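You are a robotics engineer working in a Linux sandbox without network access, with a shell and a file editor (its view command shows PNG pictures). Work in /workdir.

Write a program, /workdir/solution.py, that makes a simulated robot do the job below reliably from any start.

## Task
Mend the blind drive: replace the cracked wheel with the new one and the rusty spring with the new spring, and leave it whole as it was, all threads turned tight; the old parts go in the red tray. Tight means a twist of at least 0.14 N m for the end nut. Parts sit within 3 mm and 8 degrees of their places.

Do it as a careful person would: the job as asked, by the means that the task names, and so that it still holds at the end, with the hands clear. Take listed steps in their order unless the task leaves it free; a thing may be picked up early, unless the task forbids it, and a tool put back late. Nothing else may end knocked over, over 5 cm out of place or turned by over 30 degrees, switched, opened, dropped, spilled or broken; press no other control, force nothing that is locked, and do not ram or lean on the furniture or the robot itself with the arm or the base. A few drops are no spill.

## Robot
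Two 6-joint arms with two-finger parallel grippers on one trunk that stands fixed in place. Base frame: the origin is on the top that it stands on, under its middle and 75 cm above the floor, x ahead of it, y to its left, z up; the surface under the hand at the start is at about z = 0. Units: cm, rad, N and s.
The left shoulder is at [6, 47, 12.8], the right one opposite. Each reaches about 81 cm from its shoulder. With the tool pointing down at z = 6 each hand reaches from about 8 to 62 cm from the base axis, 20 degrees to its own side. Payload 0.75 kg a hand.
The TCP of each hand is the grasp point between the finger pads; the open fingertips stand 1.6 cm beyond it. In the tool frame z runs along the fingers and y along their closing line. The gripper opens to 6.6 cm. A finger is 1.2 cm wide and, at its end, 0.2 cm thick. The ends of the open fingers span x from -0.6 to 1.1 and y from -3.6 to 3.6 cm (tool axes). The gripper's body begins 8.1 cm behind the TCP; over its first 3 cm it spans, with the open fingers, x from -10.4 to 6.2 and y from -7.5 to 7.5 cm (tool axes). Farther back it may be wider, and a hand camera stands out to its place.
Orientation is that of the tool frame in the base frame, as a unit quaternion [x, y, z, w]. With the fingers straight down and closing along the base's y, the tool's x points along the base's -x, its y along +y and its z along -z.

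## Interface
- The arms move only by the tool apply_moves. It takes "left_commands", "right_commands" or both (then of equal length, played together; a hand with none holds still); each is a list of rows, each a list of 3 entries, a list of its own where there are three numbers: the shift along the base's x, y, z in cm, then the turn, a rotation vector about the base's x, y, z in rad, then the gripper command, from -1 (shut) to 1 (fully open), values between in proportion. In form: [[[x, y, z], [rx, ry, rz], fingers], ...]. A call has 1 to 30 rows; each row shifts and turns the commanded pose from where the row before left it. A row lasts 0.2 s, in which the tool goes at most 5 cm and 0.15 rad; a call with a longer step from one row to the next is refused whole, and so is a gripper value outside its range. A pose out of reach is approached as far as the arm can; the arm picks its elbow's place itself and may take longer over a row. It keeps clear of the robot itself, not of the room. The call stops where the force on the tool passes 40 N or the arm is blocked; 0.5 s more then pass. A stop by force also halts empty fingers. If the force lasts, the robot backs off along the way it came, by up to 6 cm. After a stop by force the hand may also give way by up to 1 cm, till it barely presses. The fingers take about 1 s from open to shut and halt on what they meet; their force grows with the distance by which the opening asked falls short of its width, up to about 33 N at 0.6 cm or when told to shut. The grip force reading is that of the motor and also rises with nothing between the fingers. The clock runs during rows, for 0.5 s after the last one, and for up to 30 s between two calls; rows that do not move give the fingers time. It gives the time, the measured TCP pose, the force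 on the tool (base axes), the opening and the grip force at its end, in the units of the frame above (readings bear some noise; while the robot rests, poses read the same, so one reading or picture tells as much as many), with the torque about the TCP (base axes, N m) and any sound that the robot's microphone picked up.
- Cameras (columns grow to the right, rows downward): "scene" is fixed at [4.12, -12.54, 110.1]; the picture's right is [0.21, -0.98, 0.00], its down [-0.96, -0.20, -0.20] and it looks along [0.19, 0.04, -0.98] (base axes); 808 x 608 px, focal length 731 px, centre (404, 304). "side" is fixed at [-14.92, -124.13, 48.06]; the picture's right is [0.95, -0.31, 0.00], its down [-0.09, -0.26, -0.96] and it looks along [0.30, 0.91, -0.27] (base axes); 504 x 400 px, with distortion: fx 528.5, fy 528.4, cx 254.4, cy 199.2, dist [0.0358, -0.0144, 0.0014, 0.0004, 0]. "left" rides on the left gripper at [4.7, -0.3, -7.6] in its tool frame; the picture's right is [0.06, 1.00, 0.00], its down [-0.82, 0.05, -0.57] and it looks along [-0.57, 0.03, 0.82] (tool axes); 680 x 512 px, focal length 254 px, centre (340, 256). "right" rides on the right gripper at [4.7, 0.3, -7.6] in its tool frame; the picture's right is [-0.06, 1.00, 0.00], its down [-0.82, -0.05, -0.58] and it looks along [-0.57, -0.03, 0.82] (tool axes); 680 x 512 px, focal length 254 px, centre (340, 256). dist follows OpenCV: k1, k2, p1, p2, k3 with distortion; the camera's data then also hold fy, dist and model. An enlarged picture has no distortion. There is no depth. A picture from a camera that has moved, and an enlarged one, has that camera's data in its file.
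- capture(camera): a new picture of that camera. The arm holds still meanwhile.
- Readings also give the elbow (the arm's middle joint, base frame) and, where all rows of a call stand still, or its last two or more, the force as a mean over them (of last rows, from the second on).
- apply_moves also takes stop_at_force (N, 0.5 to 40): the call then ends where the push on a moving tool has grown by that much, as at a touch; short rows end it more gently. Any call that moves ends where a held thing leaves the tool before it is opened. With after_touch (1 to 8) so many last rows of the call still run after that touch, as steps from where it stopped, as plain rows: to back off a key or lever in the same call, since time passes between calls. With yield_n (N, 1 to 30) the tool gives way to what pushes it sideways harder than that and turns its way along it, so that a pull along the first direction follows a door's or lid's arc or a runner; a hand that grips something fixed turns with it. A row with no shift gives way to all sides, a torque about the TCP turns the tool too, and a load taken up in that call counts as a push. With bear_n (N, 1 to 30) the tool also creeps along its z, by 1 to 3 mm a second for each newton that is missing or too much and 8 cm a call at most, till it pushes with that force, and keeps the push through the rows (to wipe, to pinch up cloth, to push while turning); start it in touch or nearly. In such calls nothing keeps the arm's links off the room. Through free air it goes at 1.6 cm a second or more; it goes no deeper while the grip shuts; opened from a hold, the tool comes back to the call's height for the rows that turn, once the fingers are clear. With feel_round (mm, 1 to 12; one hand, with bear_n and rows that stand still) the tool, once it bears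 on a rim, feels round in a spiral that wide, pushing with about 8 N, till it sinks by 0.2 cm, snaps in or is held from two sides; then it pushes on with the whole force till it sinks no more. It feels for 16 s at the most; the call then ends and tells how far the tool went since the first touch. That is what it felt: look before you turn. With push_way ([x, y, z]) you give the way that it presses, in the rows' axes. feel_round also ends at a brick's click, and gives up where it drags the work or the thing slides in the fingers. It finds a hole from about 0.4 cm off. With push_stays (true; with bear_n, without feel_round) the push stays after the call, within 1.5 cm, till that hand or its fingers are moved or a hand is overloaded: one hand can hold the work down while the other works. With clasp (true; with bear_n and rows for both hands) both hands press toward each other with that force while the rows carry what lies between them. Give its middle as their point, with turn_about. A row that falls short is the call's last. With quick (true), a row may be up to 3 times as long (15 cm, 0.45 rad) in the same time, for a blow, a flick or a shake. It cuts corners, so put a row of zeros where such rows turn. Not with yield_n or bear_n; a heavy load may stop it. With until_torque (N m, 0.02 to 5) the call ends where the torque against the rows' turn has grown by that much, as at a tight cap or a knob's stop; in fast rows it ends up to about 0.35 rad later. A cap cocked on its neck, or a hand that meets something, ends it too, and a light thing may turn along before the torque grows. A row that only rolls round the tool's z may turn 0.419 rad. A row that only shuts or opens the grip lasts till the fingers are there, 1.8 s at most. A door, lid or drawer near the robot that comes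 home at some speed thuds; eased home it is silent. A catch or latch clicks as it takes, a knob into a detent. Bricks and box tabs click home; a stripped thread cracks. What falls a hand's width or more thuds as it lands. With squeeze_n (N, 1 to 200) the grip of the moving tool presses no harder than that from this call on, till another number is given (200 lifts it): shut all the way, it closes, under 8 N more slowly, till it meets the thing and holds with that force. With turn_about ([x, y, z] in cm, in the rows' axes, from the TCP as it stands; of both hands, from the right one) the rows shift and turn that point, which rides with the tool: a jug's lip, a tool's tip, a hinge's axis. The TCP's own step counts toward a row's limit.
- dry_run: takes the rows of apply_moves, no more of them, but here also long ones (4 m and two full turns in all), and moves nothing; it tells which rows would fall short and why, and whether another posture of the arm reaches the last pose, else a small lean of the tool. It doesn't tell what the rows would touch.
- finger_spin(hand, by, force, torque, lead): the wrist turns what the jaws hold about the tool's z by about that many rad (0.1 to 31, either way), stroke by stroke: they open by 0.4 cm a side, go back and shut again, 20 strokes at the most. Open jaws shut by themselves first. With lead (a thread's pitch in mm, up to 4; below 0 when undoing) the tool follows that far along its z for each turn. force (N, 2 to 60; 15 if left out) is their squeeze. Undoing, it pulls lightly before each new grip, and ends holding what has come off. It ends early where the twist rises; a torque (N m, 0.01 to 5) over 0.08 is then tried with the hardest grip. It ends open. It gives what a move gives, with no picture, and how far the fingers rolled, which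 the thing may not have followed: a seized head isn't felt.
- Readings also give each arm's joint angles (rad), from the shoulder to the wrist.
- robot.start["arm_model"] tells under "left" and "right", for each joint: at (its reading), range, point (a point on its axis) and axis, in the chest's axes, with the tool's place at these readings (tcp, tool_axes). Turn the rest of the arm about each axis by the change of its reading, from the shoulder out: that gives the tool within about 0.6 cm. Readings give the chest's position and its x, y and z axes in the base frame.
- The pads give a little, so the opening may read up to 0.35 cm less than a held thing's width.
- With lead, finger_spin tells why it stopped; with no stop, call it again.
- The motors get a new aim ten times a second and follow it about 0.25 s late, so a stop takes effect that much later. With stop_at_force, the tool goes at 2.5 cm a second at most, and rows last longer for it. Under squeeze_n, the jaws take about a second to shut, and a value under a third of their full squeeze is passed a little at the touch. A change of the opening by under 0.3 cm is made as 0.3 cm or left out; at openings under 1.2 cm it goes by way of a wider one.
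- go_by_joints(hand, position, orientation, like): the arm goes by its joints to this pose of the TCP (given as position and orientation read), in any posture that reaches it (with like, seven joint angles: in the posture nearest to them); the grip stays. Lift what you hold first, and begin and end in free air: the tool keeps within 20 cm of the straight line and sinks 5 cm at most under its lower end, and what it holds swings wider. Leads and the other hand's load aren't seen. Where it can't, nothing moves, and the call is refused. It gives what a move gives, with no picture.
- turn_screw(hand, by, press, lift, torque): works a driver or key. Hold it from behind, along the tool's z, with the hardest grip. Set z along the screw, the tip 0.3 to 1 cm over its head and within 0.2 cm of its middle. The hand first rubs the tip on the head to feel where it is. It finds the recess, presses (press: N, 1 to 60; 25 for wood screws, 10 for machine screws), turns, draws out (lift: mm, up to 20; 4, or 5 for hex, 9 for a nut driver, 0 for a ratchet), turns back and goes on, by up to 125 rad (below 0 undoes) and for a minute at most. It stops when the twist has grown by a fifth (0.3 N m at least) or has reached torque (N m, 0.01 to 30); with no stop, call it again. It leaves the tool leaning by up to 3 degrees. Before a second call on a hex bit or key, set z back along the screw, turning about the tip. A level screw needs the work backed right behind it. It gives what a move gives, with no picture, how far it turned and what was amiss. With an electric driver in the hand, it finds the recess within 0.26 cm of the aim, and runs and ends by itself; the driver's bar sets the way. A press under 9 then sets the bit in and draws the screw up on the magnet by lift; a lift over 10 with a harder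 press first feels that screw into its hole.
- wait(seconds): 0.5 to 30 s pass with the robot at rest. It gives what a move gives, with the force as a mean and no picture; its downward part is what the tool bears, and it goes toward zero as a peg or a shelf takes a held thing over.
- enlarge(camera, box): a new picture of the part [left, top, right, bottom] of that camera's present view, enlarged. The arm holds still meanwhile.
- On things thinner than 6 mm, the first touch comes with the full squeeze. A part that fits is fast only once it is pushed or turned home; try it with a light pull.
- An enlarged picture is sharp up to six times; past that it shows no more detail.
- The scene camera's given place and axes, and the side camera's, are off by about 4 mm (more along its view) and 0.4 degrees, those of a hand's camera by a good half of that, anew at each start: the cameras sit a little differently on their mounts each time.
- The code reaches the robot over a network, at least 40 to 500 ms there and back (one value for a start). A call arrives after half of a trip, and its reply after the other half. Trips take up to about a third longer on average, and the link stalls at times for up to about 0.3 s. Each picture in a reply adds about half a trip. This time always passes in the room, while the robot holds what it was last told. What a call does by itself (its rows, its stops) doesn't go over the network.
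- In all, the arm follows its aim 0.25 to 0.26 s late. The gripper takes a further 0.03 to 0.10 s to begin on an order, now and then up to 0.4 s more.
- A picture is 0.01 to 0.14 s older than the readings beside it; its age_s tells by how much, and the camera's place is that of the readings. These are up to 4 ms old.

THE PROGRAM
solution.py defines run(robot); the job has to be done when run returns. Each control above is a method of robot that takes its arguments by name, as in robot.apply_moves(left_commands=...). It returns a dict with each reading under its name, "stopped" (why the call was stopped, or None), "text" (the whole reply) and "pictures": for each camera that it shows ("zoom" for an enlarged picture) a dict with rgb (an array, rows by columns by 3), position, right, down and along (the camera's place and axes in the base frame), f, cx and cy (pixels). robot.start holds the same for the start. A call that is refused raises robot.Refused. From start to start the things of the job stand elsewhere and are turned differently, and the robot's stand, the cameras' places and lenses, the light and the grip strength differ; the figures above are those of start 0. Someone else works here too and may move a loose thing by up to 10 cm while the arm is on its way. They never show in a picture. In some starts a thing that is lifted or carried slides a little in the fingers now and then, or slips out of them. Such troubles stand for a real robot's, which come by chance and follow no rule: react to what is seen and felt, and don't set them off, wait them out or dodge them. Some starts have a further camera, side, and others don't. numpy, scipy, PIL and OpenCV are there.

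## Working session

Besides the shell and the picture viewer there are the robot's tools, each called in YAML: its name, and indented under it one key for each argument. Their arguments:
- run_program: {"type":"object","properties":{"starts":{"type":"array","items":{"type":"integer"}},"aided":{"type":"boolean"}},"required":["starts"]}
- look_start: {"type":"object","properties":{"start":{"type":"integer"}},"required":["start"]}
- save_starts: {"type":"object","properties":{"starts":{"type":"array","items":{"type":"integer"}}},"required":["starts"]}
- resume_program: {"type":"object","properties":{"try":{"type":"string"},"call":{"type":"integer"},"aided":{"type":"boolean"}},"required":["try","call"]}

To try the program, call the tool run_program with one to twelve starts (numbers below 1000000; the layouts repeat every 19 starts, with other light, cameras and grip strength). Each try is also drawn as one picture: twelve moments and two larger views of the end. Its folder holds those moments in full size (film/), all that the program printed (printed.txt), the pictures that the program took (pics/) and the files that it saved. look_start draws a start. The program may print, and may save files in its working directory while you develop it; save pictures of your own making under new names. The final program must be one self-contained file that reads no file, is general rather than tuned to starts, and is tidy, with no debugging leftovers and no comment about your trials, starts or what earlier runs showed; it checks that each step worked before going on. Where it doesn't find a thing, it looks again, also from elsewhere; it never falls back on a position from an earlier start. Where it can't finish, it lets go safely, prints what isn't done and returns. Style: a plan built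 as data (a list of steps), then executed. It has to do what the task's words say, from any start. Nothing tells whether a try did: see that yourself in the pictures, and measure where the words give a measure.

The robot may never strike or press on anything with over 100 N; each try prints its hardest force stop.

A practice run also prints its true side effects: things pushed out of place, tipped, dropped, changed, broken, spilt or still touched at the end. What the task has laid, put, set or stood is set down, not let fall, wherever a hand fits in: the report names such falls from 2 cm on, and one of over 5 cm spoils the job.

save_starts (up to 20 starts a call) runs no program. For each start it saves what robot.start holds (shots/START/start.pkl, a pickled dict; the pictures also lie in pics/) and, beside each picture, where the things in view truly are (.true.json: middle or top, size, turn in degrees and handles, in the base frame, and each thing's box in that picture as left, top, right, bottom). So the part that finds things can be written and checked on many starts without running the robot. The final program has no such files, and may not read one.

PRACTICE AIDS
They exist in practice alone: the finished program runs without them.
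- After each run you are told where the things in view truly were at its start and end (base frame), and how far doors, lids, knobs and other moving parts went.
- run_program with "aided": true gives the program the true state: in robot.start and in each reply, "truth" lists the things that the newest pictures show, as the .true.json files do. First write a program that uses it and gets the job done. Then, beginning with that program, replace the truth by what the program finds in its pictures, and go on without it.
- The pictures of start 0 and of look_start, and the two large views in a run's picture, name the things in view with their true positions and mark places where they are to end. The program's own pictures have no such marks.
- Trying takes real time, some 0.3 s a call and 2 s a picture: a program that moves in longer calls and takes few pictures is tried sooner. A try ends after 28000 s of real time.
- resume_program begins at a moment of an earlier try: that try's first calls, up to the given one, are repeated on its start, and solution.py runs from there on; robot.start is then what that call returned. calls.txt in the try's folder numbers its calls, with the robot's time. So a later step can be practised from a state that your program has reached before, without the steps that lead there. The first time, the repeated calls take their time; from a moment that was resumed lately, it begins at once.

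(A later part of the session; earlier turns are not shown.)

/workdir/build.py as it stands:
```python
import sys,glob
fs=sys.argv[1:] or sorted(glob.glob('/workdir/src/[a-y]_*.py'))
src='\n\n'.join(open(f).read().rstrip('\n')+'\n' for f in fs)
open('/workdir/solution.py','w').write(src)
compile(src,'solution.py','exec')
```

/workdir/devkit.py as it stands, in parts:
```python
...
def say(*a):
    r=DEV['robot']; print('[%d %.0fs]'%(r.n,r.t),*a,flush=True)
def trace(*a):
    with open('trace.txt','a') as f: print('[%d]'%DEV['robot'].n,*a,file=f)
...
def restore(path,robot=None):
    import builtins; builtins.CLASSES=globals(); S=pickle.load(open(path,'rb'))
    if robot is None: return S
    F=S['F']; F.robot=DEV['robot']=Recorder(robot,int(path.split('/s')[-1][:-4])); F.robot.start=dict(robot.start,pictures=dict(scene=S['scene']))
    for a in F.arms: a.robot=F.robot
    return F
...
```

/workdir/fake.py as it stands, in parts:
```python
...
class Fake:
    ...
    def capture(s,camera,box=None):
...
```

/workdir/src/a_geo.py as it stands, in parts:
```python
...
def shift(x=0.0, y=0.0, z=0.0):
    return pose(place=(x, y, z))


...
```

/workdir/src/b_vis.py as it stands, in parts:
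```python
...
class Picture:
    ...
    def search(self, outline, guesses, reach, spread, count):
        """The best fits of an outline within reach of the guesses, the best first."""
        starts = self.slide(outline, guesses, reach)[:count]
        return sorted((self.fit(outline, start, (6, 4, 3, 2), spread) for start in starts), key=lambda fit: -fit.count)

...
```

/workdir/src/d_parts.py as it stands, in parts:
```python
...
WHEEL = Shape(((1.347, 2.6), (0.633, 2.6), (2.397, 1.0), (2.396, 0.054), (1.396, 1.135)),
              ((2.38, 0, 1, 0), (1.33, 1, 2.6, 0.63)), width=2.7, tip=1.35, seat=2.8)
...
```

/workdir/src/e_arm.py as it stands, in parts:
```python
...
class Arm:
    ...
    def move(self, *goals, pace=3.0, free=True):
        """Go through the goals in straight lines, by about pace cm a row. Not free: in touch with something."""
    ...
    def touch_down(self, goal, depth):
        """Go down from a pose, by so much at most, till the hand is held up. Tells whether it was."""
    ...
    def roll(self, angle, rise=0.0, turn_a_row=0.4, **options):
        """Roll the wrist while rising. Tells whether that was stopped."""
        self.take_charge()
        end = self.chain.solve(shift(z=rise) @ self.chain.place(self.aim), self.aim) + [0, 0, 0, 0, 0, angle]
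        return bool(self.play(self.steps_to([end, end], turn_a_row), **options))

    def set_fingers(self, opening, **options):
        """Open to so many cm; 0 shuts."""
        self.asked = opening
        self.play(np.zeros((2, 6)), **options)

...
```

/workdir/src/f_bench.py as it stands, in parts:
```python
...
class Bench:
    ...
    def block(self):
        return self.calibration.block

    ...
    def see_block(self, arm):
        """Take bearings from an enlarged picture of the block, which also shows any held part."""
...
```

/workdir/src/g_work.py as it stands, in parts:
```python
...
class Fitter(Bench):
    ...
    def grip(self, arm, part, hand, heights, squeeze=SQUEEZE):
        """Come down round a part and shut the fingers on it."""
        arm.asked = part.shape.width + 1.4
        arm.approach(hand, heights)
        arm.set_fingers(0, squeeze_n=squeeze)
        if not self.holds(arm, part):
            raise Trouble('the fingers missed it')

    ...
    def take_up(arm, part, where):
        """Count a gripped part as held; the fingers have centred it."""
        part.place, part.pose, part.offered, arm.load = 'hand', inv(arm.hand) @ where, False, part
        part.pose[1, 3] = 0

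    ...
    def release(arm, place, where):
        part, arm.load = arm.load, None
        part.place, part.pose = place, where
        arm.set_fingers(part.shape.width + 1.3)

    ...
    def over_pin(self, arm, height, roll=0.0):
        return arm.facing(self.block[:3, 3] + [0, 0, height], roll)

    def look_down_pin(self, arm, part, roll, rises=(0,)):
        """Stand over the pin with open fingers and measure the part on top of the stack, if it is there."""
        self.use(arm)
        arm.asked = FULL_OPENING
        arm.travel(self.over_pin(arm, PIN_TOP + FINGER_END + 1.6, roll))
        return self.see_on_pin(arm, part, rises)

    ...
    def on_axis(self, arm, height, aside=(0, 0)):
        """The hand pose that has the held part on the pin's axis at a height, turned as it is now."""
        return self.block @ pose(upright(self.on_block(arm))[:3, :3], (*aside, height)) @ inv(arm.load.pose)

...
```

View /workdir/tmp/a.png

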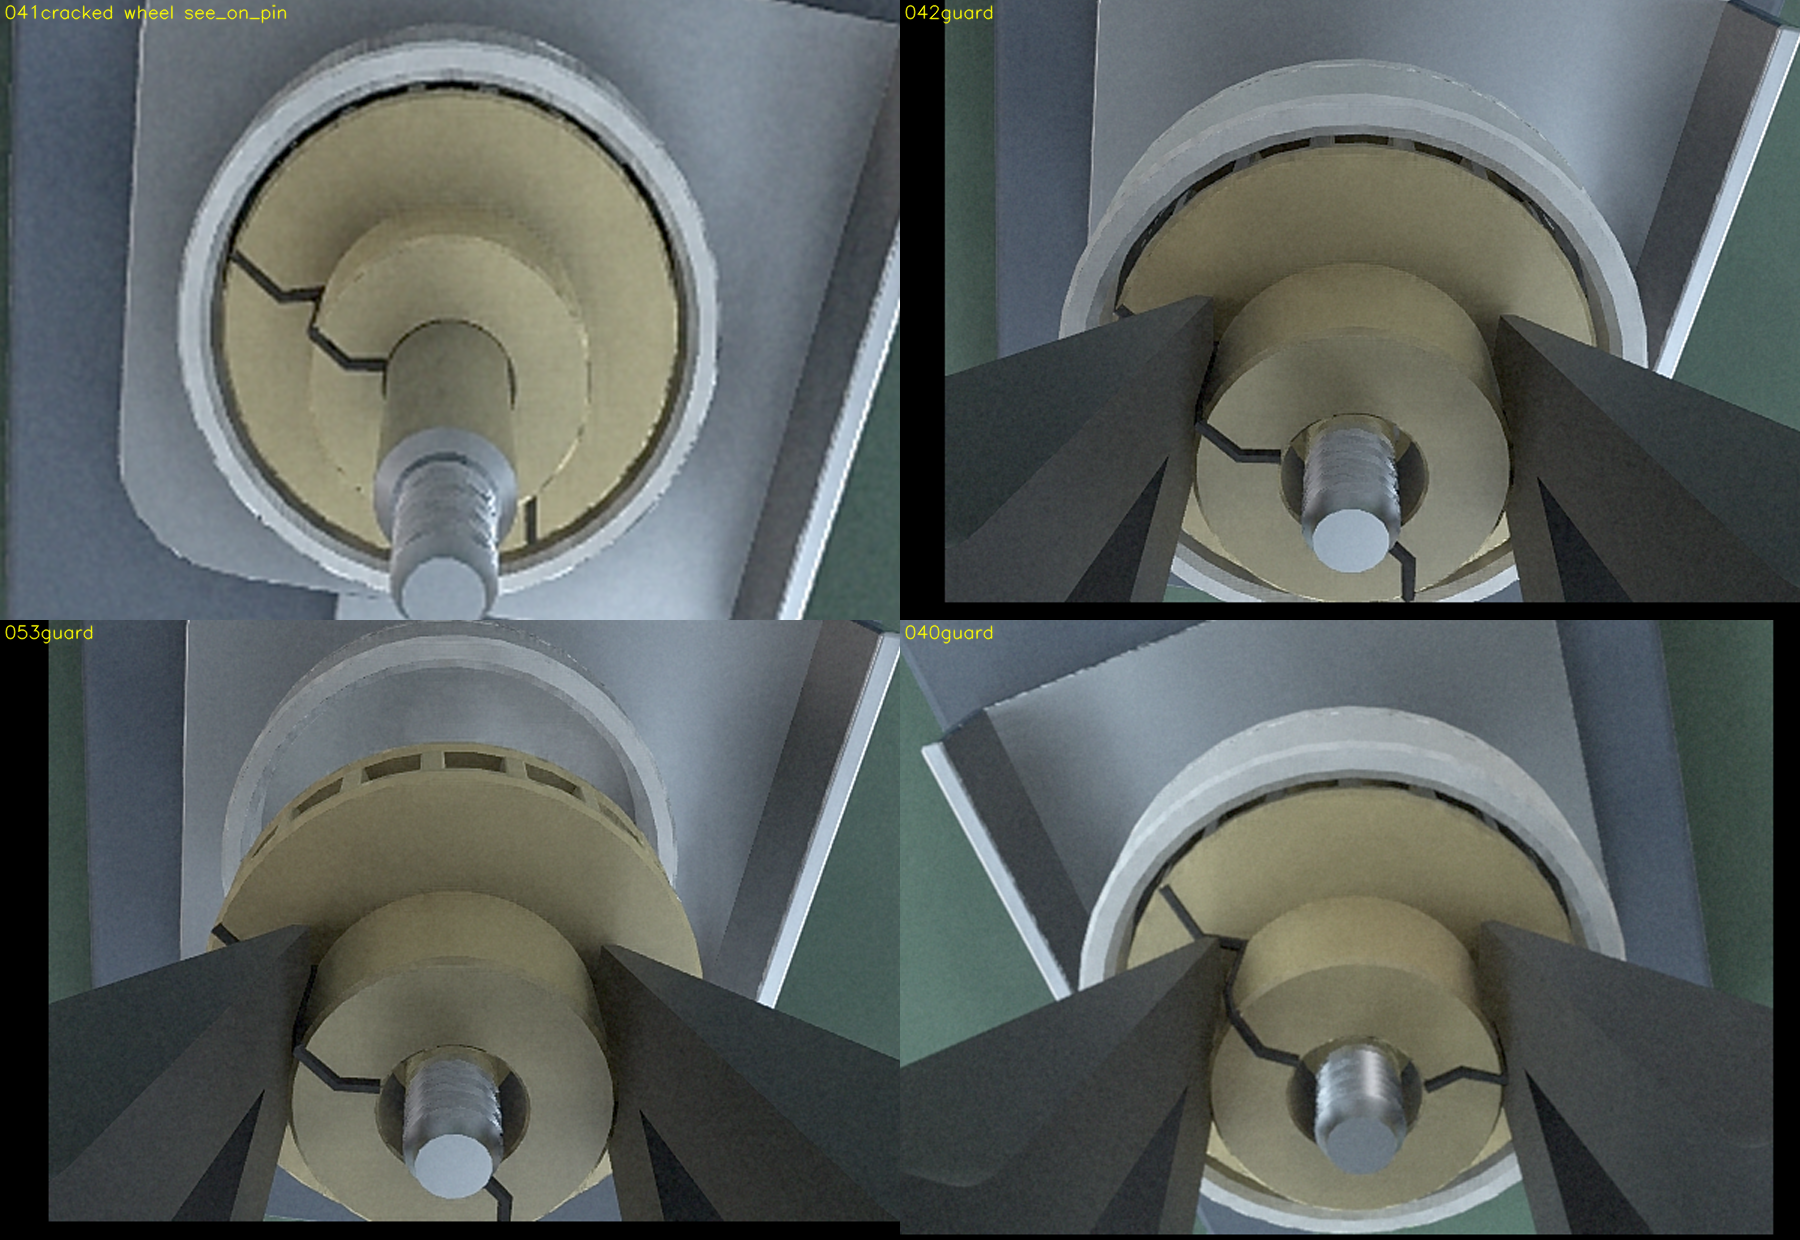

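```bash
cd /workdir && cat > tmp/lag.py <<'E'
import re,glob,numpy as np
for f in sorted(glob.glob('/workdir/runs/016*/trace.txt')):
    run=[];tag='';pz=None
    def out():
        if len(run)>1: print(f.split('/')[-2][9:],tag[:22].ljust(22),'max free lag %.1f F %.0f |'%(max([x[0] for x in run[:-2]] or [0]),max([x[1] for x in run[:-2]] or [0])),' '.join('%.1f/%.0f'%x for x in run[-4:]))
    for l in open(f):
        m=re.search(r'move \[(.*?)\] (touch)? *miss \[(.*?)\] F \[(.*?)\]',l)
        if m:
            z=float(m[1].split()[2])
            if m[2] and pz is not None and z<pz and 'tight' not in tag and 'pin ->' not in tag: run.append((float(m[3].split()[2]),float(m[4].split()[2])))
            else: out(); run=[]
            pz=z
        elif '=====' in l: out(); run=[]; tag=' '.join(l.split()[3:])
E
python3 tmp/lag.py
```

```text
24 nut hand -> table      max free lag -0.4 F 1 | -0.4/1 1.8/11 4.8/15
24 collar hand -> table   max free lag 0.1 F 1 | 0.1/1 1.6/7 4.3/11
24 adapter hand -> table  max free lag 2.6 F 0 | 2.6/0 2.0/1 4.2/4
24 spring hand -> tray    max free lag 1.4 F 5 | 0.4/2 1.4/5 3.3/12 4.1/13
24 wheel hand -> tray     max free lag -0.2 F 2 | -0.2/2 2.0/16 4.6/20
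24 wheel hand -> pin      max free lag 1.1 F 1 | 1.1/1 2.0/5 4.9/7
24 wheel hand -> pin      max free lag 1.5 F 2 | 0.6/2 0.4/1 1.4/5 5.4/9
24 spring hand -> pin     max free lag 0.5 F 3 | 0.5/3 1.5/5 4.5/9
24 spring hand -> pin     max free lag 1.9 F 2 | 1.9/2 1.0/2 0.8/2 4.1/10
24 adapter hand -> pin    max free lag 1.7 F 6 | 1.7/2 0.4/2 1.4/5 5.3/11
24 collar hand -> pin     max free lag 0.7 F 2 | 0.0/1 0.1/1 1.6/8 5.2/12
24 nut hand -> pin        max free lag -0.6 F 2 | -1.4/2 -0.6/1 1.9/6 5.9/12
28 nut hand -> table      max free lag -0.1 F 2 | -0.1/2 1.6/7 4.5/15
28 collar hand -> table   max free lag 0.5 F 1 | 0.5/1 1.6/8 4.1/14
28 adapter hand -> table  max free lag 0.8 F 2 | 0.8/2 2.6/6 5.1/4
28 spring hand -> tray    max free lag -0.1 F 2 | -0.1/2 2.7/4 5.7/8
28 spring hand -> tray    max free lag -0.5 F 1 | -0.5/1 2.4/10 4.3/11
28 wheel hand -> tray     max free lag 0.2 F 5 | 0.2/5 3.1/11 6.1/12
28 wheel hand -> tray     max free lag -0.2 F 1 | -0.2/1 2.4/13 4.8/14
28 wheel hand -> pin      max free lag 2.9 F 4 | 1.7/2 2.4/1 3.2/1 4.0/2
28 wheel hand -> pin      max free lag 2.6 F 2 | 1.2/1 2.6/2 3.3/1 3.8/2
28 wheel hand -> pin      max free lag 1.8 F 0 | 1.8/0 2.2/1 3.8/1
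28 wheel hand -> pin      max free lag 2.0 F 2 | 2.0/2 2.6/1 3.7/2
28 wheel hand -> pin      max free lag 1.7 F 2 | 1.7/2 3.3/2 3.6/2
28 wheel hand -> pin      max free lag 1.1 F 5 | 0.6/1 0.9/5 3.3/16 5.0/23
28 wheel hand -> pin      max free lag 2.0 F 3 | 1.2/2 1.1/2 1.5/4 5.3/11
28 spring hand -> pin     max free lag 3.3 F 3 | 2.4/2 1.1/2 1.9/2 5.0/10
28 adapter hand -> pin    max free lag 2.4 F 2 | 1.2/2 2.0/2 2.0/3 5.6/11
28 collar hand -> pin     max free lag 0.9 F 4 | 0.8/4 0.7/1 2.4/9 5.3/10
28 nut hand -> pin        max free lag 1.4 F 2 | 1.0/2 1.4/2 1.9/1 5.9/10
29 nut hand -> table      max free lag -0.2 F 2 | -0.2/2 2.8/9 5.8/13
29 collar hand -> table   max free lag -0.3 F 0 | -0.3/0 2.1/8 4.8/12
29 adapter hand -> table  max free lag 1.6 F 1 | 1.6/1 2.8/6 5.6/15
29 spring hand -> tray    max free lag -0.4 F 2 | -0.4/2 2.0/9 3.4/13
29 wheel hand -> tray     max free lag -0.2 F 2 | -0.2/2 2.6/12 4.2/20
29 wheel hand -> pin      max free lag -0.9 F 4 | -0.9/4 2.0/10 5.0/13
29 wheel hand -> pin      max free lag 0.8 F 3 | 0.8/1 -0.2/2 1.4/7 5.5/14
29 spring hand -> pin     max free lag 0.1 F 2 | -1.0/2 0.1/2 2.8/4 5.8/11
29 spring hand -> pin     max free lag 1.9 F 3 | 1.5/2 1.3/2 1.6/2 4.6/11
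29 adapter hand -> pin    max free lag -0.4 F 2 | -1.4/2 -0.9/1 0.8/10 4.8/13
29 collar hand -> pin     max free lag 0.8 F 2 | 0.6/2 0.8/1 2.1/7 5.0/12
29 nut hand -> pin        max free lag -0.4 F 2 | -0.5/2 -0.4/2 1.6/9 5.0/13
41 nut hand -> table      max free lag 0.3 F 2 | -0.3/1 0.3/2 1.2/12 4.0/23
41 collar hand -> table   max free lag 0.1 F 3 | -0.5/1 0.1/3 2.4/10 3.8/14
41 adapter hand -> table  max free lag -1.2 F 1 | -1.2/1 1.5/7 4.2/14
41 spring hand -> tray    max free lag 2.7 F 12 | 1.0/8 2.7/12 3.2/13 4.9/18
41 wheel hand -> tray     max free lag -0.4 F 2 | -0.4/2 1.7/9 4.3/19
41 wheel hand -> pin      max free lag -1.5 F 1 | -1.5/1 0.9/3 4.0/2
41 wheel hand -> pin      max free lag 2.7 F 2 | 1.8/2 1.9/2 2.2/2 3.9/2
41 wheel hand -> pin      max free lag 3.0 F 3 | 2.4/2 3.0/2 3.0/2 3.8/2
41 spring hand -> pin     max free lag 0.2 F 6 | -0.2/2 0.2/6 3.2/11 5.4/13
41 spring hand -> pin     max free lag 1.5 F 3 | 0.3/3 0.1/2 0.1/4 4.2/11
41 adapter hand -> pin    max free lag 1.7 F 3 | 1.5/3 1.0/2 1.4/4 5.4/12
41 collar hand -> pin     max free lag 2.2 F 2 | 2.2/0 1.5/2 2.1/6 5.8/12
41 nut hand -> pin        max free lag 1.2 F 2 | -0.1/-0 1.2/2 2.3/9 6.2/11
45 nut hand -> table      max free lag -0.0 F 2 | -0.0/2 2.0/9 4.9/16
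45 collar hand -> table   max free lag -0.2 F 1 | -0.2/1 1.0/2 3.7/3
45 adapter hand -> table  max free lag 0.2 F 2 | 0.2/2 1.5/4 4.3/12
45 spring hand -> tray    max free lag 0.7 F 1 | 0.7/1 1.1/5 4.1/7
45 spring hand -> tray    max free lag -0.6 F 1 | -0.6/1 1.0/9 3.5/12
45 wheel hand -> tray     max free lag 0.8 F 1 | 0.8/1 1.7/8 4.7/11
45 wheel hand -> tray     max free lag 0.2 F 1 | 0.2/1 1.5/10 4.5/17
45 wheel hand -> pin      max free lag 1.1 F 2 | -0.3/2 -0.9/1 2.7/3 6.7/8
45 wheel hand -> pin      max free lag 1.5 F 3 | 0.6/2 1.5/2 2.9/3 3.7/3
45 wheel hand -> pin      max free lag 2.7 F 3 | 2.7/3 2.2/2 2.2/5 6.0/10
45 spring hand -> pin     max free lag 1.0 F 3 | -0.2/1 -2.9/3 1.1/3 4.8/12
45 adapter hand -> pin    max free lag 1.9 F 3 | 1.1/2 0.9/2 1.6/5 5.7/10
45 collar hand -> pin     max free lag 1.5 F 3 | 0.4/3 1.2/2 2.1/7 5.9/10
45 nut hand -> pin        max free lag 0.0 F 1 | 0.0/1 3.2/10 6.4/13
45 nut hand -> pin        max free lag 0.0 F 0 | 0.9/2 4.3/9
45 nut hand -> pin        max free lag 0.7 F 1 | 0.7/1 0.6/2 3.5/6
45 nut hand -> pin        max free lag -0.4 F 2 | -0.4/1 -0.6/2 2.4/9 6.0/14
57 nut hand -> table      max free lag 1.0 F 1 | 1.0/1 1.7/10 4.5/13
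57 collar hand -> table   max free lag 0.9 F 8 | -0.8/1 0.9/8 3.1/14 5.4/21
57 adapter hand -> table  max free lag 0.5 F 5 | 0.5/2 0.5/5 3.2/17 5.4/23
57 spring hand -> tray    max free lag 0.1 F 1 | 0.1/1 1.9/10 4.9/6
57 spring hand -> tray    max free lag 2.5 F 11 | 0.0/3 2.5/11 3.1/11 3.7/14
57 wheel hand -> tray     max free lag 0.1 F 1 | 0.1/1 2.2/6 5.0/10
57 wheel hand -> tray     max free lag 0.0 F 0 | 1.2/8 3.5/14
57 wheel hand -> pin      max free lag 0.3 F 1 | 0.3/0 -0.5/1 0.7/2 3.4/9
57 wheel hand -> pin      max free lag 2.0 F 2 | 0.1/2 0.0/2 1.2/2 4.9/10
57 spring hand -> pin     max free lag 1.3 F 2 | -0.2/2 0.8/2 3.5/7 6.6/11
57 adapter hand -> pin    max free lag 1.6 F 2 | 0.9/2 0.7/2 0.5/1 3.9/7
57 adapter hand -> pin    max free lag 0.0 F 0 | 0.5/3 4.0/11
57 adapter hand -> pin    max free lag 1.3 F 3 | 1.2/3 1.3/2 1.4/5 5.3/12
57 collar hand -> pin     max free lag 1.2 F 2 | 0.2/2 0.3/2 2.1/6 4.5/9
57 nut hand -> pin        max free lag 1.8 F 4 | 1.8/4 0.8/2 2.1/8 6.0/12
```

```bash
cd /workdir && cat > ex8.py <<'E'
def things(x):
    if isinstance(x,dict):
        if 'name' in x and 'centre' in x: yield x
        else:
            for v in x.values(): yield from things(v)
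    elif isinstance(x,(list,tuple)):
        for v in x: yield from things(v)
def run(robot):
    F=restore('/workdir/runs/016_start28/s187.pkl',robot); robot=F.robot; a=F.arms[0]; w=F.parts['cracked wheel']
    def truth(tag):
        r=robot.capture(camera=a.side); T={t['name']:t for t in things(r.get('truth'))}
        say(tag,[(n[:7],T[n]['centre'][2],T[n]['yaw'],T[n]['tilt']) for n in('chain guard','cracked wheel') if n in T],robot.last['left_wrist_force'])
    F.look_down_pin(a,w,0.0)
    for k,mode in enumerate(['slow','twist','spin','soft','fast','quicktwist']*5):
        try:
            r0={'twist':-.7,'spin':-2,'quicktwist':-.7}.get(mode,0)
            a.roll(r0-a.joints[5])
            F.grip(a,w,F.over_pin(a,2.8+WHEEL.hold,r0),(2.2,1,.3,0) if k==0 else (.3,0),6 if mode=='soft' else 20)
            F.take_up(a,w,F.block@shift(z=2.8))
            if mode in('slow','soft'): a.move(F.on_axis(a,4.4),pace=.04,free=False)
            if mode=='fast': a.move(F.on_axis(a,4.4),pace=1,free=False)
            if mode=='twist': a.roll(1.4,2.0,.05)
            if mode=='spin': a.roll(4,2.0,.14)
            if mode=='quicktwist': a.roll(1.4,2.0,.3)
            truth(mode)
            a.touch_down(F.on_axis(a,2.9),.3); F.release(a,'pin',shift(z=2.8))
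            if k%6==5: F.see_block(a)
        except Exception as e: say('error',repr(e)); a.set_fingers(4.1); a.load=None
E
python3 build.py src/[a-y]_*.py devkit.py ex8.py
```

```text
(no output)
```

resume_program:
  try: "016_start28"
  call: 187
  aided: true

```text
start 28: the program ran to its end; ended at 826 s after 354 calls; force stops 0; side effects: bd guard is still touched; bd wheel old is still touched; picture: runs/017_start28/film.png
truly, at the start (base frame, cm): blind bracket block middle [37.2, 5.3, 5.8], turned -60.0 degrees; chain guard middle [37.2, 5.3, 3.9], turned -60.0 degrees; new wheel middle [17.5, 24.9, 1.8], turned 18.0 degrees; new spring middle [34.1, 25.9, 1.5], turned -161.0 degrees; tube adapter middle [37.2, 5.3, 6.5], turned -60.0 degrees; brass collar middle [37.2, 5.3, 8.8], turned -60.0 degrees; end nut middle [37.2, 5.3, 10.0], turned -60.0 degrees; cracked wheel middle [37.2, 5.3, 4.7], turned -60.0 degrees; red tray top [25.3, -21.9, 1.0], turned -91.0 degrees; red tray middle [25.3, -21.9, 1.7], turned -91.0 degrees; green work board middle [32.8, 5.9, 0.3], turned -91.0 degrees; blind drive leaflet middle [60.5, 5.3, 13.3], turned -92.0 degrees; square bowl middle [58.9, -37.7, 2.2], turned -108.0 degrees; square bowl middle [46.7, 59.8, 17.1], turned -95.0 degrees
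truly, at the end (base frame, cm): blind bracket block middle [37.4, 5.4, 5.8], turned -60.0 degrees; chain guard middle [37.4, 5.4, 3.9], turned 140.0 degrees; new wheel middle [17.4, 24.9, 1.8], turned 18.0 degrees; new spring middle [34.1, 26.0, 1.5], turned -161.0 degrees; tube adapter middle [26.1, -0.5, 2.4], turned -61.0 degrees; brass collar middle [25.0, 24.7, 1.1], turned -61.0 degrees; end nut middle [28.2, 16.5, 1.3], turned -119.0 degrees; cracked wheel middle [37.3, 5.4, 4.7], turned 82.0 degrees; rusty spring middle [25.2, -18.1, 1.9], turned -124.0 degrees; red tray top [25.4, -21.8, 1.0], turned -91.0 degrees; green work board middle [32.8, 6.0, 0.3], turned -91.0 degrees; blind drive leaflet middle [60.5, 5.3, 13.3], turned -92.0 degrees; red tray middle [25.4, -21.8, 1.7], turned -91.0 degrees; square bowl middle [58.9, -37.7, 2.2], turned -108.0 degrees
-1.8, -2.9]
[223 354s] spin [('chain g', 3.9, 18.0, 0), ('cracked', 6.6, -113.0, 1)] [2.9, -3.5, -3.3]
[237 380s] soft [('chain g', 3.9, 18.0, 0), ('cracked', 6.1, -113.0, 0)] [-1.7, 0.5, -3.9]
[250 393s] fast [('chain g', 3.9, 18.0, 0), ('cracked', 6.1, -109.0, 0)] [-1.4, 0.8, -2.0]
[259 404s] error Refused('row 1 steps farther than a row can; nothing moved')
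[271 425s] slow [('chain g', 3.9, 18.0, 0), ('cracked', 6.3, -108.0, 0)] [0.5, -2.6, -1.4]
[282 442s] twist [('chain g', 4.7, 91.0, 10), ('cracked', 6.0, -28.0, 1)] [0.7, -1.5, -5.2]
[293 460s] spin [('chain g', 3.9, 90.0, 0), ('cracked', 6.7, -160.0, 0)] [3.5, -6.9, -1.1]
[305 484s] soft [('chain g', 3.9, 90.0, 0), ('cracked', 6.2, -160.0, 0)] [-0.4, -0.5, -2.7]
[316 495s] fast [('chain g', 3.9, 90.0, 0), ('cracked', 6.0, -161.0, 1)] [-0.5, -0.5, -2.6]
[326 507s] error Refused('row 1 steps farther than a row can; nothing moved')
[335 525s] slow [('chain g', 3.9, 92.0, 0), ('cracked', 6.3, -154.0, 0)] [-1.1, 0.2, -3.5]
[347 544s] twist [('chain g', 5.2, 167.0, 1), ('cracked', 6.0, -73.0, 1)] [-2.6, 0.5, -0.9]
[359 562s] spin [('chain g', 5.5, 36.0, 0), ('cracked', 6.4, 156.0, 0)] [4.8, -4.5, -2.8]
[374 590s] soft [('chain g', 3.9, 37.0, 0), ('cracked', 6.5, 157.0, 0)] [-0.5, -0.7, -2.4]
[386 602s] fast [('chain g', 5.4, 37.0, 0), ('cracked', 6.3, 157.0, 0)] [-0.6, -0.5, -3.4]
[396 614s] error Refused('row 1 steps farther than a row can; nothing moved')
[407 635s] slow [('chain g', 3.9, 38.0, 0), ('cracked', 6.2, 159.0, 0)] [-1.3, 0.1, -3.1]
[418 652s] twist [('chain g', 3.9, 38.0, 0), ('cracked', 5.7, -120.0, 1)] [-0.2, -1.1, -2.5]
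[431 672s] spin [('chain g', 5.1, -103.0, 1), ('cracked', 5.9, 107.0, 1)] [1.1, -3.7, -0.4]
[445 697s] soft [('chain g', 3.9, -102.0, 0), ('cracked', 6.2, 108.0, 1)] [-1.9, 0.5, -3.2]
[457 710s] fast [('chain g', 5.4, -101.0, 0), ('cracked', 6.3, 109.0, 0)] [1.0, 1.2, -3.3]
[466 720s] error Refused('row 1 steps farther than a row can; nothing moved')
[476 740s] slow [('chain g', 3.9, -74.0, 0), ('cracked', 6.5, 136.0, 0)] [-1.1, 0.4, -2.6]
[487 757s] twist [('chain g', 3.9, -74.0, 0), ('cracked', 5.6, -143.0, 0)] [1.5, -1.9, -2.3]
[498 775s] spin [('chain g', 4.5, 139.0, 1), ('cracked', 5.4, 79.0, 1)] [2.0, -4.8, -3.7]
[511 799s] soft [('chain g', 3.9, 140.0, 0), ('cracked', 6.4, 80.0, 0)] [0.0, -1.8, -3.4]
[525 814s] fast [('chain g', 3.9, 140.0, 0), ('cracked', 6.3, 82.0, 0)] [-1.4, 0.5, -4.3]
[535 825s] error Refused('row 1 steps farther than a row can; nothing moved')
```

```bash
cd /workdir && wc -l src/*.py devkit.py && cat src/a_geo.py src/e_arm.py
```

```text
  139 src/a_geo.py
  215 src/b_vis.py
   84 src/c_block.py
   81 src/d_parts.py
  277 src/e_arm.py
  301 src/f_bench.py
  286 src/g_work.py
   31 src/h_plan.py
   78 devkit.py
 1492 total
"""Mend the blind drive: strip the pin, bin the old wheel and spring, rebuild it with the new ones.

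Lengths are in cm and angles in rad. Poses are 4 x 4 matrices. The origin of a part is the
middle of its underside; that of the block is where the pin's axis meets the mat.
"""
from dataclasses import dataclass
from itertools import product

import cv2
import numpy as np
from numpy.linalg import inv, norm
from scipy.spatial import cKDTree
from scipy.spatial.transform import Rotation


# ---------------------------------------------------------------- geometry

def rot(vector):
    return Rotation.from_rotvec(vector).as_matrix()


def rotvec(matrix):
    return Rotation.from_matrix(matrix).as_rotvec()


def pose(turn=np.eye(3), place=(0, 0, 0)):
    result = np.eye(4)
    result[:3, :3], result[:3, 3] = turn, place
    return result


def shift(x=0.0, y=0.0, z=0.0):
    return pose(place=(x, y, z))


def spin(angle):
    return pose(rot([0, 0, angle]))


def apply(frame, points):
    return np.asarray(points, float) @ frame[:3, :3].T + frame[:3, 3]


def unit(vectors):
    return vectors / (norm(vectors, axis=-1, keepdims=True) + 1e-12)


def gap(to, start):
    """Shift and turn, in the common axes, that lead from one pose to another."""
    return np.r_[to[:3, 3] - start[:3, 3], rotvec(to[:3, :3] @ start[:3, :3].T)]


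def nudged(frame, step):
    """The frame after a shift and turn in its own axes."""
    return frame @ pose(rot(step[3:]), step[:3])


def step_between(start, to):
    change = inv(start) @ to
    return np.r_[change[:3, 3], rotvec(change[:3, :3])]


def between(start, to, share):
    step = gap(to, start) * share
    return pose(rot(step[3:]) @ start[:3, :3], start[:3, 3] + step[:3])


def pointing_down(place, yaw):
    """Tool pose with the fingers down; at yaw 0 the hand camera is on the robot's side."""
    return pose(rot([0, 0, yaw]) @ rot([0, np.pi, 0]), place)


def tilt_of(frame):
    return np.arccos(np.clip(frame[2, 2], -1, 1))


def lean_of(hand):
    return np.pi - tilt_of(hand)


def upright(frame):
    """The frame stood straight, with its place and its turn about the vertical kept."""
    return shift(*frame[:3, 3]) @ spin(np.arctan2(frame[1, 0] - frame[0, 1], frame[0, 0] + frame[1, 1]))


def corners(low, high):
    return np.array(list(product(*zip(low, high))), float)


def grid(xs, ys):
    return np.stack(np.meshgrid(xs, ys, [0.0], indexing='ij'), -1)[:, :, 0]


def kalman(state, cover, slope, surprise, noise):
    gain = cover @ slope.T @ inv(slope @ cover @ slope.T + noise)
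    cover = cover - gain @ slope @ cover
    return state + gain @ surprise, (cover + cover.T) / 2


class Chain:
    """Kinematics of one arm. On either side, a growing last angle turns a lowered hand anticlockwise."""
    JOINTS = [0, 1, 3, 4, 5, 6]

    def __init__(self, start, side):
        model = start['arm_model'][side]
        chest = pose(np.array(start['chest axes']).T, start['chest position'])
        tool_axes = Rotation.from_matrix(np.array(model['tool_axes']).T).as_matrix()
        self.tool = chest @ pose(tool_axes, model['tcp'])
        self.points = apply(chest, model['point'])[self.JOINTS]
        axes = unit(np.array(model['axis'])[self.JOINTS] @ chest[:3, :3].T)
        self.signs = np.r_[np.ones(5), -np.sign(axes[5] @ self.tool[:3, 2])]
        self.axes, self.rest = axes * self.signs[:, None], self.joints_of(model['at'])

    def joints_of(self, readings):
        return np.array(readings)[self.JOINTS] * self.signs

    def forward(self, joints):
        """The tool's pose and its Jacobian."""
        frame, axes, points = np.eye(4), [], []
        turns = rot(self.axes * (joints - self.rest)[:, None])
        for axis, point, turn in zip(self.axes, self.points, turns):
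            axes.append(frame[:3, :3] @ axis)
            points.append(apply(frame, point))
            frame = frame @ pose(turn, point - turn @ point)
        frame = frame @ self.tool
        return frame, np.hstack([np.cross(axes, frame[:3, 3] - np.array(points)), axes]).T

    def place(self, joints):
        return self.forward(joints)[0]

    def solve(self, goal, joints):
        for _ in range(40):
            frame, jacobian = self.forward(joints)
            miss = gap(goal, frame)
            if abs(miss).max() < 1e-5:
                break
            step = np.linalg.lstsq(jacobian, miss, rcond=None)[0]
            joints = joints + step * min(1, 0.3 / abs(step).max())
        return joints
# ---------------------------------------------------------------- one arm

CRUISE = 16.5                       # height of the TCP at which any held part clears the pin
ROLL_LIMIT = 2.95
WRIST = np.array([0, 0, 20.0])      # from the TCP of a lowered hand to its wrist
REACH, NEAREST = 58.8, 18.5         # of the wrist from the shoulder, and from the shoulder's axis
INWARD_LIMIT = 1.33                 # how far the shoulder turns toward the trunk
LEEWAY = 1.2                        # how far the arm can go beyond what is planned with


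class Trouble(Exception):
    """A step did not work out."""


class Arm:
    """Moves a hand to true poses in spite of soft, sticking joints and offset readings.

    Each joint rests below its aim by a sag and follows it only outside a band of friction.
    Both are learnt on the way, and every aim is set ahead by them.
    """

    def __init__(self, robot, side):
        self.robot, self.side = robot, side
        self.chain = Chain(robot.start, side)
        self.shoulder = self.chain.points[1]
        self.inward = -np.sign(self.shoulder[1])
        self.offsets = np.zeros(6)                  # true joint angles less the read ones
        self.sag = np.array([0, -17, -8, 0, -2, 0]) * 1e-3
        self.band = np.array([6, 10.5, 8, 2, 2, 5]) * 1e-3
        self.play_cover = np.diag(np.array([1, 5, 4, 2, 3, 2, 1.5, 2.5, 2, 1, 1, 2]) * 1e-3) ** 2
        self.aim = None                             # commanded joint angles, while they are known
        self.asked = FULL_OPENING                   # commanded opening
        self.load = None                            # the part in the fingers
        self.note(robot.start)
        picture = Picture.of(robot.start['pictures'][side])
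        self.lens = picture.focal, picture.centre + 0.5, picture.size
        self.told_mount = inv(picture.camera) @ self.hand
        fingers = picture.lock(finger_outline, [self.hand @ shift(z=z) for z in (-0.4, 0, 0.4)], 0.8,
                               (0.5, 0.5, 0.5, 0.004, 0.004, 0.004), (30, 30))
        self.mount = inv(picture.camera) @ (fingers.pose if fingers.support > 0.6 else self.hand)

    def note(self, reply):
        reading = {key[len(self.side) + 1:]: value for key, value in reply.items() if key.startswith(self.side + '_')}
        read = pose(Rotation.from_quat(reading['orientation']).as_matrix(), reading['position'])
        self.joints = self.chain.solve(read, self.chain.joints_of(reading['joint angles']))
        self.opening, self.elbow = reading['opening'], np.array(reading['elbow'])
        self.twist = read[:3, 2] @ reading['wrist_torque']
        return reply

    @property
    def hand(self):
        return self.chain.place(self.joints + self.offsets)

    @property
    def camera(self):
        return self.hand @ inv(self.mount)

    def bodies(self):
        """Corners of boxes round the arm's links and its gripper."""
        cube = corners((-4, -4, -4), (4, 4, 4))
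        pivots = [self.shoulder, self.elbow, apply(self.hand, -WRIST)]
        links = [np.vstack([start + cube, end + cube]) for start, end in zip(pivots, pivots[1:])]
        return links + [apply(self.hand, corners(*box)) for box in gripper_boxes(self.opening)]

    def bearing(self, wrists):
        """Distance from the shoulder's axis and inward angle of wrist places, each with its limit."""
        x, y, z = np.moveaxis(wrists - self.shoulder, -1, 0)
        radius = np.hypot(x, y)
        return (radius, np.sqrt(np.maximum(REACH ** 2 - z ** 2, 0)),
                np.arctan2(self.inward * y, x), INWARD_LIMIT + self.offsets[0] - LEEWAY / radius)

    def spare(self, wrists):
        """How far these places of the wrist lie within the arm's range."""
        radius, reach, angle, limit = self.bearing(wrists)
        return np.min([reach - radius, radius - NEAREST, (limit - angle) * radius], 0)

    def raised(self, hand, height, margin=0.0):
        """A hand pose at another height, drawn sideways into the arm's range."""
        hand = shift(z=height - hand[2, 3]) @ hand
        wrist = apply(hand, -WRIST)
        radius, reach, angle, limit = self.bearing(wrist)
        radius = np.clip(radius, NEAREST, reach - margin)
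        return shift(*(self.polar(radius, min(angle, limit)) - wrist)[:2]) @ hand

    def polar(self, radius, angle, height=0.0):
        return np.r_[self.shoulder[:2] + radius * np.array([np.cos(angle), self.inward * np.sin(angle)]), height]

    def facing(self, place, roll=0.0):
        """The lowered hand at a place, with its wrist rolled this far."""
        away = place - self.shoulder
        return pointing_down(place, np.arctan2(away[1], away[0]) + roll)

    def joints_for(self, goal, near):
        """Read joint angles that truly give the goal, the wrist's roll kept within its range."""
        change = goal[:3, :3].T @ self.chain.place(near + self.offsets)[:3, :3]
        unroll = np.arctan2(change[1, 0] - change[0, 1], change[0, 0] + change[1, 1])
        joints = self.chain.solve(goal @ spin(unroll), near + self.offsets) - self.offsets
        joints[5] = np.clip((joints[5] + unroll + np.pi) % (2 * np.pi) - np.pi, -ROLL_LIMIT, ROLL_LIMIT)
        return joints

    def take_charge(self):
        """If the arm's aim is not known, give it an absolute one from which rows can be reckoned."""
        if self.aim is None:
            goal = self.chain.place(self.joints + self.sag)
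            self.note(self.robot.go_by_joints(hand=self.side, position=goal[:3, 3].tolist(),
                                              orientation=Rotation.from_matrix(goal[:3, :3]).as_quat().tolist()))
            self.aim = self.chain.solve(goal, self.joints)

    def play(self, steps, **options):
        """Play shifts and turns as rows. Gives the reason if they were stopped, and then the aim is not known."""
        aim, self.aim = self.aim, None
        grip = min(2 * self.asked / FULL_OPENING - 1, 1)
        rows = [[step[:3], step[3:], grip] for step in np.round(steps, 6).tolist()]
        for first in range(0, len(rows), 30):
            reply = self.note(self.robot.apply_moves(**{self.side + '_commands': rows[first:first + 30]}, **options))
            if reply['stopped']:
                return reply['stopped']
        self.aim = aim

    def steps_to(self, aims, turn_a_row=0.145):
        """Shifts and turns that take the aim through sets of joint angles."""
        frames = [self.chain.place(self.aim)]
        for aim in aims:
            way = self.chain.forward(aim)[1] @ (aim - self.aim)
            count = int(max(norm(way[:3]) / 4.5, norm(way[3:]) / turn_a_row)) + 1
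            frames += [self.chain.place(joints) for joints in np.linspace(self.aim, aim, count + 1)[1:]]
            self.aim = aim
        return [gap(to, start) for start, to in zip(frames, frames[1:])]

    def move(self, *goals, pace=3.0, free=True):
        """Go through the goals in straight lines, by about pace cm a row. Not free: in touch with something."""
        self.take_charge()
        start = joints = self.joints
        push = np.clip(self.aim - joints - self.sag, -self.band, self.band)
        run, aims = np.zeros(6), []
        for goal in goals:
            if self.spare(apply(goal, -WRIST)) < -LEEWAY:
                raise Trouble(f'the {self.side} arm does not reach so far')
            first, last = joints, self.joints_for(goal, joints)
            ends = [self.chain.place(np.r_[(end + self.offsets)[:5], 0]) for end in (first, last)]
            way = gap(*ends)
            count = int(1.3 * max(norm(way[:3]) / pace, norm(way[3:]) / 0.11, abs(last - first)[5] / 0.11)) + 1
            for share in np.arange(1, count + 1) / count:
                share -= 0.05 * np.sin(2 * np.pi * share)
                ahead = self.chain.solve(between(*ends, share), np.r_[(joints + self.offsets)[:5], 0]) - self.offsets
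                ahead[5] = first[5] + (last - first)[5] * share
                step, joints = ahead - joints, ahead
                run = np.where(run * step > 0, run + step, step)
                push = np.clip(push + 10 * step, -self.band, self.band)
                aims.append(joints + self.sag + push)
        stopped = self.play(self.steps_to(aims + aims[-1:]))
        if stopped or norm(self.hand[:3, 3] - goals[-1][:3, 3]) > 2:
            self.aim = None
            raise Trouble(f"the {self.side} arm was stopped: {stopped or 'it fell short'}")
        if free:
            self.learn_play(start, push, run)

    def learn_play(self, start, push, run):
        travel = norm((self.joints - start)[1:3])
        self.play_cover += np.diag(np.r_[np.array([0, 1, 1, 0, 0.3, 0]) * 0.015 * travel + 0.0007, [0.0003] * 6]) ** 2
        way, lag = np.sign(push), self.aim - self.joints
        surprise = lag - self.sag - way * self.band
        went = (abs(run) > 0.01) | ((self.joints - start) * way > 0.0015) | (surprise * way > 0)
        slid = went & (abs(push) >= self.band)
        if slid.any():
            spread = inv(self.chain.forward(self.joints)[1]) * [0.02, 0.02, 0.02, 0.003, 0.003, 0.003]
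            noise = (spread @ spread.T + 0.0007 ** 2 * np.eye(6))[slid][:, slid]
            play, self.play_cover = kalman(np.r_[self.sag, self.band], self.play_cover,
                                           np.hstack([np.eye(6), np.diag(way)])[slid], surprise[slid], noise)
            self.sag, self.band = play[:6], np.clip(play[6:], 0.0005, 0.03)
        self.sag = np.clip(self.sag, lag - self.band - 0.003, lag + self.band + 0.003)

    def travel(self, goal):
        """Go to a pose, by way of the cruising height unless it is near."""
        way = gap(goal, self.hand)
        far = norm(way[:2]) > 2 or norm(way[3:]) > 0.6
        low_ends = [end for end in (self.hand, goal) if far and end[2, 3] < CRUISE - 0.3]
        self.move(*[self.raised(end, CRUISE) for end in low_ends], goal)

    def approach(self, goal, heights):
        """Come down on a pose in ever shorter stages, each of which corrects the last."""
        stages = [shift(z=height) @ goal for height in heights]
        for stage in stages:
            self.move(stage, pace=0.8)
        for _ in range(3):
            if norm((stages[-1] - self.hand)[:3, 3] * [1, 1, 0.6]) > 0.11:
                self.move(stages[-1])

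    def touch_down(self, goal, depth):
        """Go down from a pose, by so much at most, till the hand is held up. Tells whether it was."""
        for below in np.arange(0, depth + 0.6, 0.3):
            self.move(shift(z=-below) @ goal, pace=0.5, free=False)
            if self.hand[2, 3] > goal[2, 3] - below + 0.33:
                self.ease()
                return True
        return False

    def ease(self):
        """Stop pushing: aim at where the arm is."""
        self.take_charge()
        self.play(self.steps_to([self.joints + self.sag]))

    def roll(self, angle, rise=0.0, turn_a_row=0.4, **options):
        """Roll the wrist while rising. Tells whether that was stopped."""
        self.take_charge()
        end = self.chain.solve(shift(z=rise) @ self.chain.place(self.aim), self.aim) + [0, 0, 0, 0, 0, angle]
        return bool(self.play(self.steps_to([end, end], turn_a_row), **options))

    def set_fingers(self, opening, **options):
        """Open to so many cm; 0 shuts."""
        self.asked = opening
        self.play(np.zeros((2, 6)), **options)

    def look(self, points=None):
        """A picture from the hand's camera, enlarged to just show the points if any are given."""
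        if points is None:
            picture = Picture.of(self.robot.capture(camera=self.side)['pictures'][self.side])
        else:
            box = enlarged_box(apply(inv(self.camera), points), *self.lens)
            picture = Picture.of(self.robot.enlarge(camera=self.side, box=box)['pictures']['zoom'])
        self.joints = self.chain.solve(picture.camera @ self.told_mount, self.joints)
        picture.camera = self.camera
        return picture.without(*[apply(self.hand, body) for body in finger_bodies(self.opening)])

    def past_load(self, picture):
        """The picture less what the held part covers."""
        return picture.without(apply(self.hand @ self.load.pose, self.load.shape.rims(0.1))) if self.load else picture

    def look_past_load(self, points=None):
        return self.past_load(self.look(points))


def enlarged_box(points, focal, centre, size, margin=10):
    """The part of a camera's view that holds points given in its frame."""
    pixels = centre + focal * points[:, :2] / np.maximum(points[:, 2:], 1)
    low, high = np.clip(pixels.min(0) - margin, 0, size), np.clip(pixels.max(0) + margin, 0, size)
    half = np.maximum((high - low) / 2, size / 12)
    middle = np.clip((low + high) / 2, half, size - half)
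    return [int(value) for value in np.r_[middle - half, middle + half]]


class Calibration:
    """Keeps the block's pose, the joint offsets and the camera mounts in step with all views of the block."""

    def __init__(self, arms):
        self.arms, self.block = arms, None
        offsets, mount = np.radians([1.5, 1.5, 1.5, 4, 4, 3]), [0.04, 0.04, 0.05, 0.005, 0.005, 0.005]
        self.cover = np.diag(np.r_[0, 0, 0, np.tile(np.r_[offsets, mount], len(arms))] ** 2)
        self.last_joints = {arm.side: arm.joints for arm in arms}

    def doubt_block(self, distance, angle):
        self.cover[:3, :3] += np.diag([distance, distance, angle]) ** 2

    def update(self, arm, fit):
        first = 3 + 12 * self.arms.index(arm)
        own, seen = np.r_[0:3, first:first + 12], inv(arm.camera) @ fit.pose
        travel = norm((arm.joints - self.last_joints[arm.side])[:5])
        self.last_joints[arm.side] = arm.joints
        self.cover[own[3:9], own[3:9]] += (0.0005 + 0.008 * travel) ** 2

        def varied(change):
            block = shift(*change[:2]) @ self.block @ spin(change[2])
            return block, arm.offsets + change[3:9], nudged(arm.mount, change[9:])

        def miss(change):
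            block, offsets, mount = varied(change)
            return step_between(mount @ inv(arm.chain.place(arm.joints + offsets)) @ block, seen)

        noise = 4 * inv(fit.weight) + np.diag([0.01, 0.01, 0.02, 0.001, 0.001, 0.001]) ** 2
        change = np.zeros(len(self.cover))
        for _ in range(3):
            left, slope = miss(change[own]), np.zeros((6, len(change)))
            slope[:, own] = np.array([left - miss(change[own] + 1e-4 * axis) for axis in np.eye(15)]).T / 1e-4
            change, cover = kalman(0 * change, self.cover, slope, left + slope @ change, noise)
        self.cover, self.block = cover, varied(change[own])[0]
        for each, step in zip(self.arms, change[3:].reshape(-1, 12)):
            each.offsets, each.mount = each.offsets + step[:6], nudged(each.mount, step[6:])
```

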